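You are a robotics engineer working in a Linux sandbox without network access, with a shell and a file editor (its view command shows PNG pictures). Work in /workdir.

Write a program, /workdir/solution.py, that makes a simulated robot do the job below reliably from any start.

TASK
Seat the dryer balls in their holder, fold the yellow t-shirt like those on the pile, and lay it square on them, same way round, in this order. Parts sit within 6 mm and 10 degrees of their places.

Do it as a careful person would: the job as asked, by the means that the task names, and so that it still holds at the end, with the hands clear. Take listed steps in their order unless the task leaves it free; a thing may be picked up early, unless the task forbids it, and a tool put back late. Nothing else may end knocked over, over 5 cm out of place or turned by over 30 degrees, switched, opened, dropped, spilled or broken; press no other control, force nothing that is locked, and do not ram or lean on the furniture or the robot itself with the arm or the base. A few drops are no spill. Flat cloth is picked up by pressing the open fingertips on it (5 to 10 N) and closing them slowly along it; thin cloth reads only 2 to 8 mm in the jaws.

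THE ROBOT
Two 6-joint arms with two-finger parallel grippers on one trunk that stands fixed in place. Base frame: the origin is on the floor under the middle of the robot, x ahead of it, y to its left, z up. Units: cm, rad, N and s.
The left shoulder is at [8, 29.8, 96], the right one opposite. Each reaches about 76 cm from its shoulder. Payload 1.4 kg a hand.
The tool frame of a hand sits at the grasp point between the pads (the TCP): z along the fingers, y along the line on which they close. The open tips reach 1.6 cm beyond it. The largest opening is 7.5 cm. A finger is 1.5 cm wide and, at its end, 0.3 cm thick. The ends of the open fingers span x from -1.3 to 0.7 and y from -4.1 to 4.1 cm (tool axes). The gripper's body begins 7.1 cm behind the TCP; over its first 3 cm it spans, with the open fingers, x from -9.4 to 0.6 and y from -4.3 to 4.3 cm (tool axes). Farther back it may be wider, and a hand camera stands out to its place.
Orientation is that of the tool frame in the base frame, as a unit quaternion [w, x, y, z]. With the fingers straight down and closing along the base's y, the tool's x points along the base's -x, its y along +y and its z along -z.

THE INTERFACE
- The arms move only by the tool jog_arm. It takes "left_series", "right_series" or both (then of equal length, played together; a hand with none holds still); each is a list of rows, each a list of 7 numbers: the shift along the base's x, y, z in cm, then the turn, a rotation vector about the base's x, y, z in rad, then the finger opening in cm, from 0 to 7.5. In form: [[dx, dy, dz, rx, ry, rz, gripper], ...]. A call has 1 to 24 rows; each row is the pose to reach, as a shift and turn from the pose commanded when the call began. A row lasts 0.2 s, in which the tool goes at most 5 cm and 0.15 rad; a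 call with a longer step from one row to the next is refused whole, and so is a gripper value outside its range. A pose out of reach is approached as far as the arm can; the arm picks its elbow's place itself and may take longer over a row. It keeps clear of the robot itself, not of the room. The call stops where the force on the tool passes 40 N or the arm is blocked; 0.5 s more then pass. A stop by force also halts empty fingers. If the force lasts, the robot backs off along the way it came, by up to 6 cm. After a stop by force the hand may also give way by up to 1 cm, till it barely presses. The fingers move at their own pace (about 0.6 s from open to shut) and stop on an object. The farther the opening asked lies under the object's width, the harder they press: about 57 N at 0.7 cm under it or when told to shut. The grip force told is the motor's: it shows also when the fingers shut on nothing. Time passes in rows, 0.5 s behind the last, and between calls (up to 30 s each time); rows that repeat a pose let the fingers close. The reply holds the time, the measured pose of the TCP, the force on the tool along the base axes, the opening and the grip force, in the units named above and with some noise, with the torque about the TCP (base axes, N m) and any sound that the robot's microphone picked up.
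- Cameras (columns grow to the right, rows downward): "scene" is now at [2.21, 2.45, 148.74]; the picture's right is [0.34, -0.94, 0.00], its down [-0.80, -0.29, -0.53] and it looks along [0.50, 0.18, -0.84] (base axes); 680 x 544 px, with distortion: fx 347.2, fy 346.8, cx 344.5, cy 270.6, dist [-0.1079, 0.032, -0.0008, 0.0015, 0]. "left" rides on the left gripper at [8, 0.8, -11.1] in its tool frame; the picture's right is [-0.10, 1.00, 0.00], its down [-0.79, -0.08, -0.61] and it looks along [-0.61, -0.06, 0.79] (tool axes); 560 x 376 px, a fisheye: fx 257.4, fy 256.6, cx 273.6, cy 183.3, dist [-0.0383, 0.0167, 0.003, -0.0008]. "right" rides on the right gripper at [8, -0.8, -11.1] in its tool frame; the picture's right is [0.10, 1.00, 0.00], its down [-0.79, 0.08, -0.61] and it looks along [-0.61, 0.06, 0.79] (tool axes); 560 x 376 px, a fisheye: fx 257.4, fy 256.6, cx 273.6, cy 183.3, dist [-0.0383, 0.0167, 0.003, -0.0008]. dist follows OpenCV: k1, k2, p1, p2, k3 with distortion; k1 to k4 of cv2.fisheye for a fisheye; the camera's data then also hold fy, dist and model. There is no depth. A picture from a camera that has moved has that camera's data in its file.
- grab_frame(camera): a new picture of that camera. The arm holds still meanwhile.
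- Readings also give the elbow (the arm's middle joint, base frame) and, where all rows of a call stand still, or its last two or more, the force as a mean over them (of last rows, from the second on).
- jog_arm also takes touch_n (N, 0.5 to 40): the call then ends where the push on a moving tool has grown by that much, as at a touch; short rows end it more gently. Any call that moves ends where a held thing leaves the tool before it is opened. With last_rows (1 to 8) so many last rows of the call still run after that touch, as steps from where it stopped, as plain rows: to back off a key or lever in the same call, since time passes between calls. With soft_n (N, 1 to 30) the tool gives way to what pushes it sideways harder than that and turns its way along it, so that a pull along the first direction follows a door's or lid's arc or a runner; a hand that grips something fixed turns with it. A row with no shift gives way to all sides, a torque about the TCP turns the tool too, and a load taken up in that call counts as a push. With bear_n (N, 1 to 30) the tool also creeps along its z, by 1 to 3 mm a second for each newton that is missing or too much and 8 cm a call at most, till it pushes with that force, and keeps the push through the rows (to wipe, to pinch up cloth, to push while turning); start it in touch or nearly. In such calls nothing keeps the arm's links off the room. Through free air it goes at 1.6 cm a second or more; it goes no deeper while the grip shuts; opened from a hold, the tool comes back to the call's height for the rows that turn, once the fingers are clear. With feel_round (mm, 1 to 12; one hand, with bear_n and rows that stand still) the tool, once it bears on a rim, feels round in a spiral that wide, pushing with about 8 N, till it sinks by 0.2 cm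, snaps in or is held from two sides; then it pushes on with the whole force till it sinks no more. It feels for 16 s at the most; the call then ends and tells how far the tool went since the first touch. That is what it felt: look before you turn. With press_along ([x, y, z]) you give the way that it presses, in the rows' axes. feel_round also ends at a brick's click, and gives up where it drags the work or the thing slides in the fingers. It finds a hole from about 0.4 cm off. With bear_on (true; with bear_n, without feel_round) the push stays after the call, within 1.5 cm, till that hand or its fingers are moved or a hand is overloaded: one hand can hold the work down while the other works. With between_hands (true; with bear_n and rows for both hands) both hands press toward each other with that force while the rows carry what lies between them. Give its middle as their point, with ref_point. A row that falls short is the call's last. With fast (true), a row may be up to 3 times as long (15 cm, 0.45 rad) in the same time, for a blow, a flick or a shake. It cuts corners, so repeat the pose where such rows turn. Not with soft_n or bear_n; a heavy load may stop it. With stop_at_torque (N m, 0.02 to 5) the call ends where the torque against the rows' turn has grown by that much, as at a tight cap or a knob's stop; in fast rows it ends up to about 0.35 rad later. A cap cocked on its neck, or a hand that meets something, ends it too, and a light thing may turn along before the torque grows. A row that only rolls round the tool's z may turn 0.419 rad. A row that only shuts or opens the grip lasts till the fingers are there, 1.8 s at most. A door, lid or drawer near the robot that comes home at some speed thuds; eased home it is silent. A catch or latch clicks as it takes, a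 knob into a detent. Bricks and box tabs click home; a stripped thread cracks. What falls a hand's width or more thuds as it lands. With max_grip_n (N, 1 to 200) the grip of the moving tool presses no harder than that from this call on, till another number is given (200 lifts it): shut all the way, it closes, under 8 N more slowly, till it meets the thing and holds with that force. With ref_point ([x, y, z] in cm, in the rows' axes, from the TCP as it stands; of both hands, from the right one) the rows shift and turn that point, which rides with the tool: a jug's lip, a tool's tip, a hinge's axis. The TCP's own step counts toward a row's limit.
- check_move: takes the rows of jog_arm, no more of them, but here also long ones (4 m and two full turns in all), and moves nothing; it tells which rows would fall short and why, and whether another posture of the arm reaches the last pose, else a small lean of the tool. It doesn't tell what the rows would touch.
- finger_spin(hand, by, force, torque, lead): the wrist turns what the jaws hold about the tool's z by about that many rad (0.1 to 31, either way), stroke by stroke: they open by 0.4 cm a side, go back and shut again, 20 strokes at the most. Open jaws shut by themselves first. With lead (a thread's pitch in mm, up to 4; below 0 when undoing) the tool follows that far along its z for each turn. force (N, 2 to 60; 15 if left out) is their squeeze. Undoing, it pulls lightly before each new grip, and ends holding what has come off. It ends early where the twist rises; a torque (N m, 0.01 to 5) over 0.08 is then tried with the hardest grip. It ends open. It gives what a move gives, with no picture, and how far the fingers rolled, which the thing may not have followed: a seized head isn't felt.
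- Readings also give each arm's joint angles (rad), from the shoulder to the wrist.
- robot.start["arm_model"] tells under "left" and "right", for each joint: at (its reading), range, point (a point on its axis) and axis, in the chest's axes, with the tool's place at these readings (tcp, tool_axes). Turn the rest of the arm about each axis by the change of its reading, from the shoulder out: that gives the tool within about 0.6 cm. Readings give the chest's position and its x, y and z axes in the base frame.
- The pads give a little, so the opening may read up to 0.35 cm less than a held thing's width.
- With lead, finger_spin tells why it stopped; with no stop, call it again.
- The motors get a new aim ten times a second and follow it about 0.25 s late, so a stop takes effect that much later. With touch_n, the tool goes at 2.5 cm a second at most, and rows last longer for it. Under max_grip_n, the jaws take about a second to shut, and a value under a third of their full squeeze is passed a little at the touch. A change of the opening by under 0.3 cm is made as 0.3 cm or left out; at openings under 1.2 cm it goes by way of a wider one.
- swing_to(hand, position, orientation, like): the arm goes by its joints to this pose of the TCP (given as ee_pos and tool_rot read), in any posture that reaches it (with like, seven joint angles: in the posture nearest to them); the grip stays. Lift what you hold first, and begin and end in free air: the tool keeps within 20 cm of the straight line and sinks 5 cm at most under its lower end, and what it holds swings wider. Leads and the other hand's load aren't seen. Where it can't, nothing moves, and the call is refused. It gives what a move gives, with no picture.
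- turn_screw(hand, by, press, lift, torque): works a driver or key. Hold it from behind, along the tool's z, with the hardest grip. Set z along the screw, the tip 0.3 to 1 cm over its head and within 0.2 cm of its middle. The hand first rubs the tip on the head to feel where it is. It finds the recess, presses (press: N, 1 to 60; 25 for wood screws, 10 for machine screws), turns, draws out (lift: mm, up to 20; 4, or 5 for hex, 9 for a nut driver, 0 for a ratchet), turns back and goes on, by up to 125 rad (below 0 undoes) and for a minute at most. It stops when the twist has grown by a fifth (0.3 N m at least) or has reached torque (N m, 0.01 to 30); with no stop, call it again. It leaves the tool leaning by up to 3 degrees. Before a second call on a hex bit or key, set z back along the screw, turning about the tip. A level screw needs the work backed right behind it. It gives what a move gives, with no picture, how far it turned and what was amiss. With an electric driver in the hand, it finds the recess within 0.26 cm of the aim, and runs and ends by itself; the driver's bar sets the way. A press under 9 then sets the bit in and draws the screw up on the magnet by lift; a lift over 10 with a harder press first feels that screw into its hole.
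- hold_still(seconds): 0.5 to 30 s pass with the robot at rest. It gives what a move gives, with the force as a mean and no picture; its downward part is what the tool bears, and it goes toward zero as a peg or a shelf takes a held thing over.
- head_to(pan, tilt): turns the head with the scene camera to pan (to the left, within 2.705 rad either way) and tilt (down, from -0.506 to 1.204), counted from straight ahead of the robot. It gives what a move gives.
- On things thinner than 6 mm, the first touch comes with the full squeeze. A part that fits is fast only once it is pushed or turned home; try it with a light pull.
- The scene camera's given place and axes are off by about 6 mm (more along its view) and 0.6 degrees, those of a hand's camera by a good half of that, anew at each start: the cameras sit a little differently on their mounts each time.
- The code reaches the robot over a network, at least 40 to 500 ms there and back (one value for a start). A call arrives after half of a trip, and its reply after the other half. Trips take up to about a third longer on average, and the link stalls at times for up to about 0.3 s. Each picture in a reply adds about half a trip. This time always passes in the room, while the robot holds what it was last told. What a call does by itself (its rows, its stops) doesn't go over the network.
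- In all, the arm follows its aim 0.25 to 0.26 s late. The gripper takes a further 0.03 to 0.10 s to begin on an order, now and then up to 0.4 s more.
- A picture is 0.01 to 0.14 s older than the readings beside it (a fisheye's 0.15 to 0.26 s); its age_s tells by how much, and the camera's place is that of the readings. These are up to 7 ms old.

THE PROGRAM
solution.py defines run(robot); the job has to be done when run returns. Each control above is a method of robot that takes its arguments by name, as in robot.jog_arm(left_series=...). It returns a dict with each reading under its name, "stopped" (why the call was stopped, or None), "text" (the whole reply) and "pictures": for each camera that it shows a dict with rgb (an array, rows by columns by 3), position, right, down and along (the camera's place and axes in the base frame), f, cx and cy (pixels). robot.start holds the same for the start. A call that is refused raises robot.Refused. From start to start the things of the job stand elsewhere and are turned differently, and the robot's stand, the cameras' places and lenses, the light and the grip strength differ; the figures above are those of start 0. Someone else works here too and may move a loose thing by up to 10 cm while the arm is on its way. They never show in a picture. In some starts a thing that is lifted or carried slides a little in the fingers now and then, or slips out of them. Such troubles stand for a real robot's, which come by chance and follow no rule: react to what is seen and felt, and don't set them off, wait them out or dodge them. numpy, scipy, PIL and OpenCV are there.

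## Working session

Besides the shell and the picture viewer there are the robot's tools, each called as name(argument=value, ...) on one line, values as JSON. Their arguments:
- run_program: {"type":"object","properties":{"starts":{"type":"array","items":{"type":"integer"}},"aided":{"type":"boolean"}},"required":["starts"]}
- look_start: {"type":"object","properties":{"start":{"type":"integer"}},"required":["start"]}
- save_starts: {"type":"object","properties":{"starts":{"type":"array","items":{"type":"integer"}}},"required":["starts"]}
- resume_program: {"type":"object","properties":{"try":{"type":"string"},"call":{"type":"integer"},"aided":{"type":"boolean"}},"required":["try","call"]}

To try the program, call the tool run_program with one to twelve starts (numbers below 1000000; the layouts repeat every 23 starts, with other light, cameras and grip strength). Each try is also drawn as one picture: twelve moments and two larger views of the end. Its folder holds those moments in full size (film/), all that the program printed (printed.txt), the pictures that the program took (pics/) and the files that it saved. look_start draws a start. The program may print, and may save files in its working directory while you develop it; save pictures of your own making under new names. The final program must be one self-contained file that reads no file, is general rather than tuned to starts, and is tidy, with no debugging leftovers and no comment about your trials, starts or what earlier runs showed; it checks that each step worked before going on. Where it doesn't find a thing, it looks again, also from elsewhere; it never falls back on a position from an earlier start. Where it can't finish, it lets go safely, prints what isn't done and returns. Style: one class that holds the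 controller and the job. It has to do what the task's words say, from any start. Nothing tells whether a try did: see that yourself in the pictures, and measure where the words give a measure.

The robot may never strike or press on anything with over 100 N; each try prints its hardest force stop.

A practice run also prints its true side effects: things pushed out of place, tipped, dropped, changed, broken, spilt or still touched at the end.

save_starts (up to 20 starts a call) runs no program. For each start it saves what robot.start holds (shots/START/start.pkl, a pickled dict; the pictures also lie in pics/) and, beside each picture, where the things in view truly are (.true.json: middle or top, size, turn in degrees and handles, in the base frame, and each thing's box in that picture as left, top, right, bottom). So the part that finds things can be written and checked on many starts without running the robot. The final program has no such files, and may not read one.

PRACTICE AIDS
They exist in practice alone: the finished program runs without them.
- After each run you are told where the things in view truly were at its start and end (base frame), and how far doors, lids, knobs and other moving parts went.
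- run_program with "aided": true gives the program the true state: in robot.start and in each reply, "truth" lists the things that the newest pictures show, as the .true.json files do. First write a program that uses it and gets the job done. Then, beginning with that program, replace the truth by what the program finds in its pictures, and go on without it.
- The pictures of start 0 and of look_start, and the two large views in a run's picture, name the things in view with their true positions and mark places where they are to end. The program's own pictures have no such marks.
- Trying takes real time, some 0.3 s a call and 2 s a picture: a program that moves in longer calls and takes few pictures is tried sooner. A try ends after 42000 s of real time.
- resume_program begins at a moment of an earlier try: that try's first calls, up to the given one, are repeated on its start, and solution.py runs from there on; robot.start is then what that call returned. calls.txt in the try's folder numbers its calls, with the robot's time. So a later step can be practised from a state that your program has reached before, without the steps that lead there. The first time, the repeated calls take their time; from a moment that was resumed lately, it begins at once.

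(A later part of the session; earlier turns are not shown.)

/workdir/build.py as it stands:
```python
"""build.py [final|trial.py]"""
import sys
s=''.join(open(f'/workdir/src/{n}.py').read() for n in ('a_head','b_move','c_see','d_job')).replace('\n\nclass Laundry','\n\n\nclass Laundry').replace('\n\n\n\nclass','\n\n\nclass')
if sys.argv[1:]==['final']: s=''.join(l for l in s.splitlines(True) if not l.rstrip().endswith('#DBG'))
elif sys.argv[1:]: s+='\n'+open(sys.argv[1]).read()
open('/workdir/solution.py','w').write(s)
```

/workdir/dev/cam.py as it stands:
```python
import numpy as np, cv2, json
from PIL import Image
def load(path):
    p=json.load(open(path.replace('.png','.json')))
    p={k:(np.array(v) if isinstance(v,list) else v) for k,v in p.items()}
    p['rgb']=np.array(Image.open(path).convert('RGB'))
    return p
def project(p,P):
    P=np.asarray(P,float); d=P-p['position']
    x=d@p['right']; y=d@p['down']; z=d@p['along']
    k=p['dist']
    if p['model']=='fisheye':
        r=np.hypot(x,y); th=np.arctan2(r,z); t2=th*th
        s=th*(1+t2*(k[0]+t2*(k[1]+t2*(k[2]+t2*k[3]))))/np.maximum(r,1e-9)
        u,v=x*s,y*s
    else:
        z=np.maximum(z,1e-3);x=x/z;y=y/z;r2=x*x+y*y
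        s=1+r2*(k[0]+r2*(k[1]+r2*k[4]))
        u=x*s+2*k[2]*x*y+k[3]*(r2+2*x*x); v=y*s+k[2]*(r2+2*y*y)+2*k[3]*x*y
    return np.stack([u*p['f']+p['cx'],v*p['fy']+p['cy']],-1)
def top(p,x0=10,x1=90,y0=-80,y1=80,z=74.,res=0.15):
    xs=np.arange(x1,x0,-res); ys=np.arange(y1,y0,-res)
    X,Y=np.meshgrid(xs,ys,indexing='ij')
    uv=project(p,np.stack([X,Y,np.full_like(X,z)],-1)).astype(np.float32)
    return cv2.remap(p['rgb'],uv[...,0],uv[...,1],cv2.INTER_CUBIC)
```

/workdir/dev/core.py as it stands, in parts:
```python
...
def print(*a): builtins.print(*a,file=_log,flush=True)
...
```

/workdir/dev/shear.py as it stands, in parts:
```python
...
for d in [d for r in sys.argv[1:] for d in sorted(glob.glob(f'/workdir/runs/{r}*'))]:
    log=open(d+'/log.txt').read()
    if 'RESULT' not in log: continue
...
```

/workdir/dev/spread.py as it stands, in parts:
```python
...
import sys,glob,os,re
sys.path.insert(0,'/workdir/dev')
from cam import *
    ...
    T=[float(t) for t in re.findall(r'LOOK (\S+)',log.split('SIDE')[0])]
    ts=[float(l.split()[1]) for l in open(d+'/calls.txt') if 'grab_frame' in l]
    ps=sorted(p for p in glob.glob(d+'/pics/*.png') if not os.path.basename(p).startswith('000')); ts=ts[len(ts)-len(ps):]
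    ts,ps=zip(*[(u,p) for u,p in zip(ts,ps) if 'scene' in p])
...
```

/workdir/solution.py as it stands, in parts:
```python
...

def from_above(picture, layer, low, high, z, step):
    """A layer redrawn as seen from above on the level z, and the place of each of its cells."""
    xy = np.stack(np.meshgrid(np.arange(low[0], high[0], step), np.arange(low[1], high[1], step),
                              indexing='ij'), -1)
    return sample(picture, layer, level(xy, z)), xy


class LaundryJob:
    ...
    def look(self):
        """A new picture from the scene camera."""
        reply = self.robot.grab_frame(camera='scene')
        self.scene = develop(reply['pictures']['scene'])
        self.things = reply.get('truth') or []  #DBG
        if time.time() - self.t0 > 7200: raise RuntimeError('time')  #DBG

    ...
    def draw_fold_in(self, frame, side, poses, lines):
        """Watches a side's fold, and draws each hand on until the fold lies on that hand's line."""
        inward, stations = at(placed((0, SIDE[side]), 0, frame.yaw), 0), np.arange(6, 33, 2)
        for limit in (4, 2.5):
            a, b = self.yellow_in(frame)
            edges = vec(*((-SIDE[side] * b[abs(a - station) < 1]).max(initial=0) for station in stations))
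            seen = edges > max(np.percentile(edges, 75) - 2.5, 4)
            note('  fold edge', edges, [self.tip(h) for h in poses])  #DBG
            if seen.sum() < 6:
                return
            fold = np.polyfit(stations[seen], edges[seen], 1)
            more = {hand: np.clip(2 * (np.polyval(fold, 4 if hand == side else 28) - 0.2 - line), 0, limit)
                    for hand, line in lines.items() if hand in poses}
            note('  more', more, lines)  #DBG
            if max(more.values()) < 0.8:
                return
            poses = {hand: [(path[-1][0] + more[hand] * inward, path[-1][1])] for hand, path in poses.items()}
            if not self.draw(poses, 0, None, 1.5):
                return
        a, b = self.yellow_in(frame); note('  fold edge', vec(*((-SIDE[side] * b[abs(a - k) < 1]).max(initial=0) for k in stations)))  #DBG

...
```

```bash
cd /workdir; python3 build.py; cat > dev/slid.py <<'EOF'
"""opposite edge during the side folds"""
import sys,glob,os,re
sys.path.insert(0,'/workdir/dev')
from cam import load
import numpy as np
g={}; exec(open('/workdir/solution.py').read(),g)
np.set_printoptions(precision=1,suppress=True,linewidth=200)
for d in sorted(glob.glob(f'/workdir/runs/{sys.argv[1]}_*')):
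    L=open(d+'/log.txt').read().splitlines()
    ts=[float(l.split()[1]) for l in open(d+'/calls.txt') if 'grab_frame' in l]
    ps=sorted(p for p in glob.glob(d+'/pics/*.png') if not os.path.basename(p).startswith('000')); ts=ts[len(ts)-len(ps):]
    sc=[(t,p) for t,p in zip(ts,ps) if 'scene' in p]
    print(d)
    def edges(t,fr,side):
        p=min(sc,key=lambda s:abs(s[0]-t-0.1))[1]; pic=g['develop'](load(p))
        y,xy=g['from_above'](pic,'yellow',fr[0]-(45,32),fr[0]+(10,32),74.6,0.2)
        a,b=g['placed'](xy[g['ndimage'].binary_opening(y>.5)]-fr[0],0,-fr[1]).T
        s=g['SIDE'][side]
        return np.array([(s*b[abs(a-k)<1]).max(initial=0) for k in range(2,34,2)]),np.array([(-s*b[abs(a-k)<1]).max(initial=0) for k in range(2,34,2)])
    side=None
    for l in L:
        if l.startswith('LOOK'):
            tl=float(l.split()[1])
            if side: 
                o,e=edges(tl,fr,side); print('    free ',o-e0,' fold',np.median(e).round(1)); side=None
        if m:=re.match(r'  body \[ *(\S+) +(\S+?) *\] (\S+)',l): fr=(np.array([float(m[1]),float(m[2])]),float(m[3]))
        if l.startswith('SIDE') and side is None: side=l.split()[1]; e0=edges(tl,fr,side)[0]; print('  ',side,e0)
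        if l.startswith('  drawn'): t=float(l.split()[2])
        if l.startswith('  fold edge'): o,e=edges(t,fr,side); print('    held ',o-e0,' fold',np.median(e).round(1))
EOF
python3 dev/slid.py 044
```

```text
/workdir/runs/044_start370
   left [14.1 14.1 14.2 14.1 14.2 14.3 14.3 14.5 14.5 14.5 18.9 20.  20.8 22.3 22.  18.9]
    held  [ -1.1  -1.2  -1.2  -1.2  -6.5  -9.2  -9.8 -12.9 -14.4 -14.5 -18.9 -20.  -19.3 -11.8 -10.5  -5.7]  fold 7.9
    free  [-1.1 -1.2 -1.2 -1.2 -1.4 -1.3 -1.4 -1.5 -1.5 -1.4 -1.4 -1.6 -1.4 -1.8 -2.  -2.6]  fold 8.2
   right [7.9 8.  7.9 7.7 7.6 7.4 7.1 6.9 6.7 6.5 6.4 6.2 5.9 5.9 5.7 5.6]
    held  [-1.4 -1.6 -1.6 -1.4 -1.4 -1.4 -1.6 -3.4 -4.4 -6.4 -6.4 -6.2 -5.9 -5.2 -3.6 -1.7]  fold 8.0
    held  [-1.4 -1.6 -1.6 -1.4 -1.4 -1.4 -1.6 -3.4 -4.2 -6.4 -6.4 -6.2 -5.9 -5.2 -3.6 -1.7]  fold 8.0
    held  [-1.4 -1.6 -1.6 -1.3 -1.4 -1.4 -1.6 -3.4 -4.2 -6.4 -6.4 -6.2 -5.9 -5.4 -3.6 -1.7]  fold 7.9
    free  [-1.4 -1.6 -1.6 -1.4 -1.4 -1.4 -1.4 -1.4 -1.4 -1.3 -1.2 -1.2 -1.2 -1.4 -1.4 -1.5]  fold 8.2
/workdir/runs/044_start373
   left [13.5 13.8 13.9 14.  14.  14.1 14.  14.1 14.2 14.3 15.1 15.4 15.9 16.2 16.9 17. ]
    held  [ -0.7  -0.6  -0.8  -0.8  -1.4  -5.7 -14.  -14.1 -14.2 -14.3 -15.1  -0.6  -0.8  -0.9  -1.   -1. ]  fold 8.9
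    held  [ -0.7  -0.6  -0.8  -0.8  -1.4  -5.7 -14.  -14.1 -14.2 -14.3  -1.2  -0.6  -0.8  -0.9  -1.   -1. ]  fold 8.6
    free  [-0.7 -0.8 -0.8 -1.  -0.8 -0.9 -0.8 -0.8 -0.8 -1.  -1.  -0.6 -0.8 -0.8 -0.8 -1. ]  fold 8.7
   right [7.3 7.3 7.6 7.7 7.7 7.8 7.9 7.6 7.6 7.1 6.9 6.6 6.8 7.3 8.  8.4]
    held  [-1.8 -1.8 -1.8 -1.8 -1.6 -1.7 -1.8 -1.5 -1.8 -7.1 -6.9 -6.6 -6.8 -4.8 -4.2 -1.6]  fold 9.5
    held  [-1.8 -1.5 -1.8 -1.8 -1.6 -1.7 -1.9 -7.6 -7.6 -7.1 -6.9 -6.6 -6.8 -2.2 -1.6 -1.4]  fold 8.1
    free  [-1.3 -1.2 -1.5 -1.6 -1.4 -1.4 -1.5 -1.3 -1.4 -1.6 -1.4 -1.4 -0.8 -1.  -1.2 -1.2]  fold 8.4
/workdir/runs/044_start376
   left [13.7 13.8 13.7 13.7 13.6 13.7 14.  14.  14.1 14.2 18.5 19.1 20.2 20.6 18.3 16.6]
    held  [ -0.8  -0.7  -0.8  -0.8  -0.8 -11.4 -12.1 -14.  -14.1 -14.2 -18.5 -19.1  -0.6  -1.4  -1.6  -2.2]  fold 8.0
    held  [ -0.8  -0.8  -0.8  -0.8  -0.6 -11.6 -12.1 -14.  -14.1 -14.2 -18.5 -19.1  -0.6  -1.4  -1.6  -2.2]  fold 7.9
    free  [-0.8 -0.8 -0.8 -0.8 -0.6 -0.6 -0.8 -0.8 -0.8  2.8 -0.8 -0.6 -0.6 -1.4 -1.6 -2.2]  fold 8.3
   right [8.2 8.2 8.3 8.3 8.3 8.3 8.1 8.1 8.  8.  7.8 7.8 7.8 8.  8.1 8.1]
    held  [-1.4 -1.4 -1.4 -1.4 -1.4 -1.4 -1.4 -1.4 -1.2 -8.  -7.8 -7.8 -7.8 -8.  -2.  -1. ]  fold 7.7
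    free  [-1.4 -1.4 -1.4 -1.4 -1.4 -1.4 -1.4 -1.4 -1.2 -1.2 -1.2 -1.  -1.  -1.  -1.  -1.2]  fold 7.7
/workdir/runs/044_start377
   left [14.4 14.4 14.4 14.4 14.2 14.2 14.2 14.2 14.4 14.4 19.  19.8 21.2 22.2 22.  20.4]
    held  [ -1.2  -1.4  -1.4  -1.4  -1.4  -1.4  -1.4 -14.2 -14.4 -14.4 -19.  -19.8 -15.2  -1.4  -1.4  -2.2]  fold 9.3
    held  [ -1.2  -1.4  -1.4  -2.   -5.8  -6.6  -6.6 -11.2 -13.  -14.2 -17.4 -18.  -10.8 -10.2  -9.   -7. ]  fold 7.9
    free  [-1.2 -1.2 -1.4 -1.4 -1.4 -1.4 -1.4 -1.2 -1.4 -1.4 -1.2 -1.  -1.4 -1.4 -1.2 -2. ]  fold 8.2
   right [7.4 7.5 7.5 7.4 7.6 7.3 7.3 7.4 7.4 7.4 6.9 6.7 6.4 6.9 8.1 8.7]
    held  [-1.4 -1.4 -1.4 -1.2 -1.4 -1.  -7.3 -7.4 -7.4 -7.4 -6.9 -6.7 -6.4 -1.6 -0.6 -1. ]  fold 8.0
    free  [-1.4 -1.4 -1.2 -0.8 -0.8 -0.4 -0.2 -0.2 -0.   0.   0.6  0.8  1.4  1.6  1.2  0.8]  fold 7.1
/workdir/runs/044_start380
   left [13.6 13.9 13.9 13.9 13.9 14.  14.6 14.4 14.4 14.3 14.9 15.5 15.8 16.4 16.4 15.6]
    held  [ -0.8  -1.   -0.8  -1.2  -7.6 -10.8 -11.2 -10.8 -13.2 -14.3 -14.9 -15.5 -15.8  -7.8  -1.4  -1. ]  fold 7.8
    free  [-0.8 -1.  -0.8 -0.8 -0.6 -0.6 -0.8 -0.4 -0.4 -0.2 -0.4 -0.4 -0.6 -0.6 -0.6 -1. ]  fold 8.7
   right [9.2 9.1 9.3 9.4 9.3 9.3 9.3 9.2 9.  9.  8.8 8.8 8.8 8.9 8.5 8.3]
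    held  [-1.5 -1.3 -1.6 -1.5 -1.4 -1.6 -1.5 -2.3 -4.8 -9.  -8.8 -8.8 -8.8 -5.7 -2.1 -1.6]  fold 10.7
    held  [-0.7 -0.6 -0.6 -0.6 -0.6 -0.8 -0.8 -0.8 -9.  -9.  -8.8 -8.8 -3.2 -1.5 -1.  -0.9]  fold 8.1
    held  [ 0.   0.2  0.2  0.2  0.2  0.3  0.3 -9.2 -9.  -9.  -8.8 -8.8 -0.4  0.7  1.   1.1]  fold 6.7
    free  [0.  0.2 0.2 0.2 0.2 0.3 0.4 0.6 0.7 0.7 0.8 0.9 1.  1.  1.1 1.2]  fold 6.8
/workdir/runs/044_start383
   left [14.2 14.2 14.2 14.2 14.3 14.3 14.3 14.3 14.3 14.3 18.1 19.4 20.4 21.8 22.  20.4]
    held  [ -0.6  -0.6  -0.6  -0.8  -0.6  -0.8  -2.8  -6.  -14.3 -14.3 -18.1 -19.4  -0.2  -0.6  -1.   -1.4]  fold 9.6
    held  [ -0.6  -0.6  -0.6  -0.6  -0.6  -0.6  -0.6  -3.  -14.3 -14.3 -18.1 -19.4  -0.2  -0.4  -0.8  -1.4]  fold 8.2
    free  [-0.6 -0.6 -0.6 -0.6 -0.6 -0.6 -0.6 -0.6 -0.6 -0.6 -0.2 -0.2 -0.2 -0.6 -1.  -1.6]  fold 8.5
   right [8.2 8.1 8.3 8.3 8.  8.  7.7 7.7 7.6 7.4 7.  6.7 6.8 7.8 8.  8. ]
    held  [-1.6 -1.8 -2.  -2.  -3.4 -6.6 -7.6 -7.6 -7.6 -7.4 -7.  -6.7 -6.8 -1.2 -1.4 -1.8]  fold 8.5
    free  [-1.6 -1.8 -2.  -2.  -2.  -1.6 -1.4 -1.6 -1.6 -1.8 -1.8 -0.4  0.  -0.8 -1.4 -1.8]  fold 8.6
/workdir/runs/044_start384
   left [14.2 14.  14.  14.1 14.1 14.1 14.1 14.1 14.1 14.1 15.8 17.2 17.4 18.  18.2 18.2]
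    held  [ -0.6  -0.4  -0.6  -0.6  -0.6  -0.6  -0.6  -0.6  -0.6  -1.2 -15.8 -17.2 -17.4 -10.4  -0.8  -1.2]  fold 8.7
    held  [ -0.6  -0.4  -0.6  -0.6  -0.6  -0.6  -0.6  -0.6  -0.6  -1.4 -15.8 -17.2 -17.4 -10.2  -0.8  -1.2]  fold 8.4
    free  [-0.6 -0.4 -0.6 -0.6 -0.6 -0.6 -0.6 -0.6 -0.6 -0.6  0.  -0.8 -0.4 -0.8 -0.8 -1.2]  fold 8.6
   right [7.8 7.8 8.  8.2 8.2 8.  8.1 7.9 7.9 7.9 7.7 7.7 7.7 7.9 8.1 8.1]
    held  [-1.6 -1.6 -1.6 -1.6 -1.8 -1.4 -1.6 -7.9 -7.9 -7.9 -7.7 -7.7 -7.7 -3.4 -2.4 -0.8]  fold 8.5
    free  [-1.6 -1.6 -1.6 -1.6 -1.8 -1.4 -1.6 -1.4 -1.2 -1.4 -1.2 -1.  -0.8 -1.  -1.  -0.8]  fold 8.6
/workdir/runs/044_start387
/workdir/runs/044_start388
   right [14.6 14.6 14.4 14.6 14.4 14.6 14.4 14.4 14.4 14.2 14.  14.4 14.8 15.2 15.6 16. ]
    held  [ -2.2  -2.2  -1.8  -2.   -1.8  -2.   -9.2 -11.2 -11.8 -14.  -14.  -14.4 -14.6 -13.2  -4.6  -4.2]  fold 7.7
    free  [-2.2 -2.2 -1.8 -2.  -1.8 -2.  -1.8 -1.8 -2.  -1.8 -1.4 -1.4 -1.4 -1.2 -1.2 -1.6]  fold 7.7
   left [6.4 6.6 6.6 6.5 6.5 6.3 6.3 6.1 6.1 6.  6.  5.8 6.  6.  5.8 5.8]
    held  [-1.6 -2.  -2.  -1.8 -1.6 -1.6 -2.  -6.1 -6.1 -6.  -6.  -5.8 -1.2 -1.2 -1.4 -1. ]  fold 2.1
    free  [-1.6 -2.  -2.  -1.6 -1.6 -1.6 -1.6 -1.2 -1.2 -1.2 -1.2 -0.8 -1.2 -1.  -0.8 -0.8]  fold 9.7
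   left [4.8 4.6 4.7 4.9 4.9 4.7 4.7 4.9 4.9 4.8 4.8 5.  4.8 5.  5.  5. ]
    held  [-0.  -4.6 -4.7 -4.9 -4.9 -4.7 -4.7 -3.  -0.2  0.2  0.2  0.  -0.  -1.   0.2  0.2]  fold 1.8
    free  [0.  0.  0.  0.  0.  0.  0.  0.  0.  0.2 0.2 0.  0.4 0.  0.  0.2]  fold 8.9
/workdir/runs/044_start390
   left [13.8 13.8 14.  14.  14.  14.  14.2 14.2 14.2 14.2 18.3 19.5 20.7 22.1 22.1 19.5]
    held  [ -0.6  -0.6  -0.6  -0.6  -0.6  -0.6  -0.6  -0.8  -2.  -14.2 -18.3 -19.5  -0.6  -0.6  -0.8  -1.2]  fold 9.1
    held  [ -0.6  -0.6  -0.6  -0.8  -0.6  -0.6  -0.6  -0.6  -1.4 -14.2 -18.3 -19.5  -0.4  -0.8  -0.8  -1.2]  fold 8.4
    free  [-0.6 -0.6 -0.6 -0.8 -0.6 -0.6 -0.6 -0.6 -0.6 -0.6 -0.6 -0.4 -0.4 -0.8 -0.8 -1.2]  fold 8.9
   right [8.6 8.8 8.8 8.8 8.8 8.6 8.4 8.  7.8 7.8 7.7 7.5 7.3 8.3 8.9 9.1]
    held  [-2.2 -2.2 -2.  -1.6 -1.6 -5.  -7.2 -6.6 -5.4 -5.4 -7.7 -7.5 -7.3 -0.2 -0.2 -0.4]  fold 8.3
    held  [-2.  -2.2 -2.  -1.6 -1.6 -4.8 -6.8 -6.  -5.2 -5.2 -7.7 -7.5 -7.3 -0.2 -0.2 -0.4]  fold 7.8
    free  [-2.  -2.2 -2.  -1.6 -1.4 -1.2 -1.  -0.6 -0.6 -0.6 -0.4 -0.4  0.  -0.2 -0.2 -0.4]  fold 7.8
/workdir/runs/044_start391
   right [13.7 13.9 14.  13.8 13.9 14.  14.  14.1 14.1 14.2 19.1 20.5 22.  22.2 21.4 18.5]
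    held  [ -0.8  -0.8  -1.   -0.6  -0.8  -0.8  -1.3  -6.2 -14.1 -14.2 -19.1  -0.4  -0.4  -0.4  -1.4  -1.8]  fold 7.1
    held  [ -0.6  -0.8  -0.8  -0.6  -0.8  -0.6  -0.6  -0.8  -2.4 -14.2 -19.1 -20.5  -0.4  -0.4  -1.4  -1.8]  fold 7.1
    free  [-0.6 -0.6 -0.8 -0.6 -0.6 -0.6 -0.6 -0.6 -0.6 -0.6  0.  -0.4 -0.4 -0.4 -1.4 -1.4]  fold 8.0
   left [7.6 7.9 7.9 7.6 7.6 7.3 7.1 6.8 6.4 5.9 5.5 5.  5.5 7.1 7.8 7.8]
    held  [-1.2 -1.4 -1.4 -1.8 -4.8 -6.2 -5.  -4.2 -4.2 -5.9 -5.5 -5.   1.6  1.2  0.8  0.8]  fold 8.4
    held  [-1.  -1.4 -1.4 -1.8 -4.8 -6.2 -5.  -4.2 -4.2 -5.9 -5.5 -5.   1.4  1.2  0.8  0.8]  fold 8.1
    free  [-1.  -1.4 -1.  -0.8 -0.6 -0.4 -0.2 -0.4  0.   0.2  0.8  1.8  1.8  1.   0.8  0.8]  fold 8.4
/workdir/runs/044_start395
   left [14.3 14.5 14.3 14.2 14.2 14.3 14.3 14.3 14.3 14.2 18.2 19.1 19.7 20.6 20.8 19.7]
    held  [ -0.4  -0.6  -0.6  -0.8  -5.3 -14.3 -14.3 -14.3 -14.3 -14.2  -0.2  -0.6  -0.4  -0.8  -1.   -4.2]  fold 9.4
    held  [ -0.4  -0.6  -0.6  -0.6  -0.9 -14.   -9.7 -14.3 -14.3 -14.2  -0.2  -0.4  -0.4  -0.8  -1.   -7.2]  fold 8.3
    free  [-0.2 -0.4 -0.4 -0.4 -0.6 -0.7 -0.6 -0.8 -0.8 -0.7 -0.2 -0.4 -0.4 -0.6 -1.  -4.8]  fold 8.9
   right [9.3 9.3 9.3 9.2 9.2 9.  9.  8.9 8.7 8.5 8.4 8.  8.1 8.1 8.1 7.7]
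    held  [-2.4 -2.6 -2.6 -2.2 -2.2 -2.  -2.  -2.  -8.7 -8.5 -8.4 -8.  -8.1 -1.6 -1.2 -1. ]  fold 8.4
    held  [-2.  -2.4 -2.4 -2.2 -2.2 -2.  -2.  -1.8 -8.7 -8.5 -8.4 -8.  -8.1 -1.6 -1.4 -1. ]  fold 7.7
    free  [-2.  -2.  -2.4 -2.2 -2.2 -2.  -2.  -1.8 -1.8 -1.8 -1.6 -1.4 -1.4 -1.4 -1.4 -1. ]  fold 7.9
```

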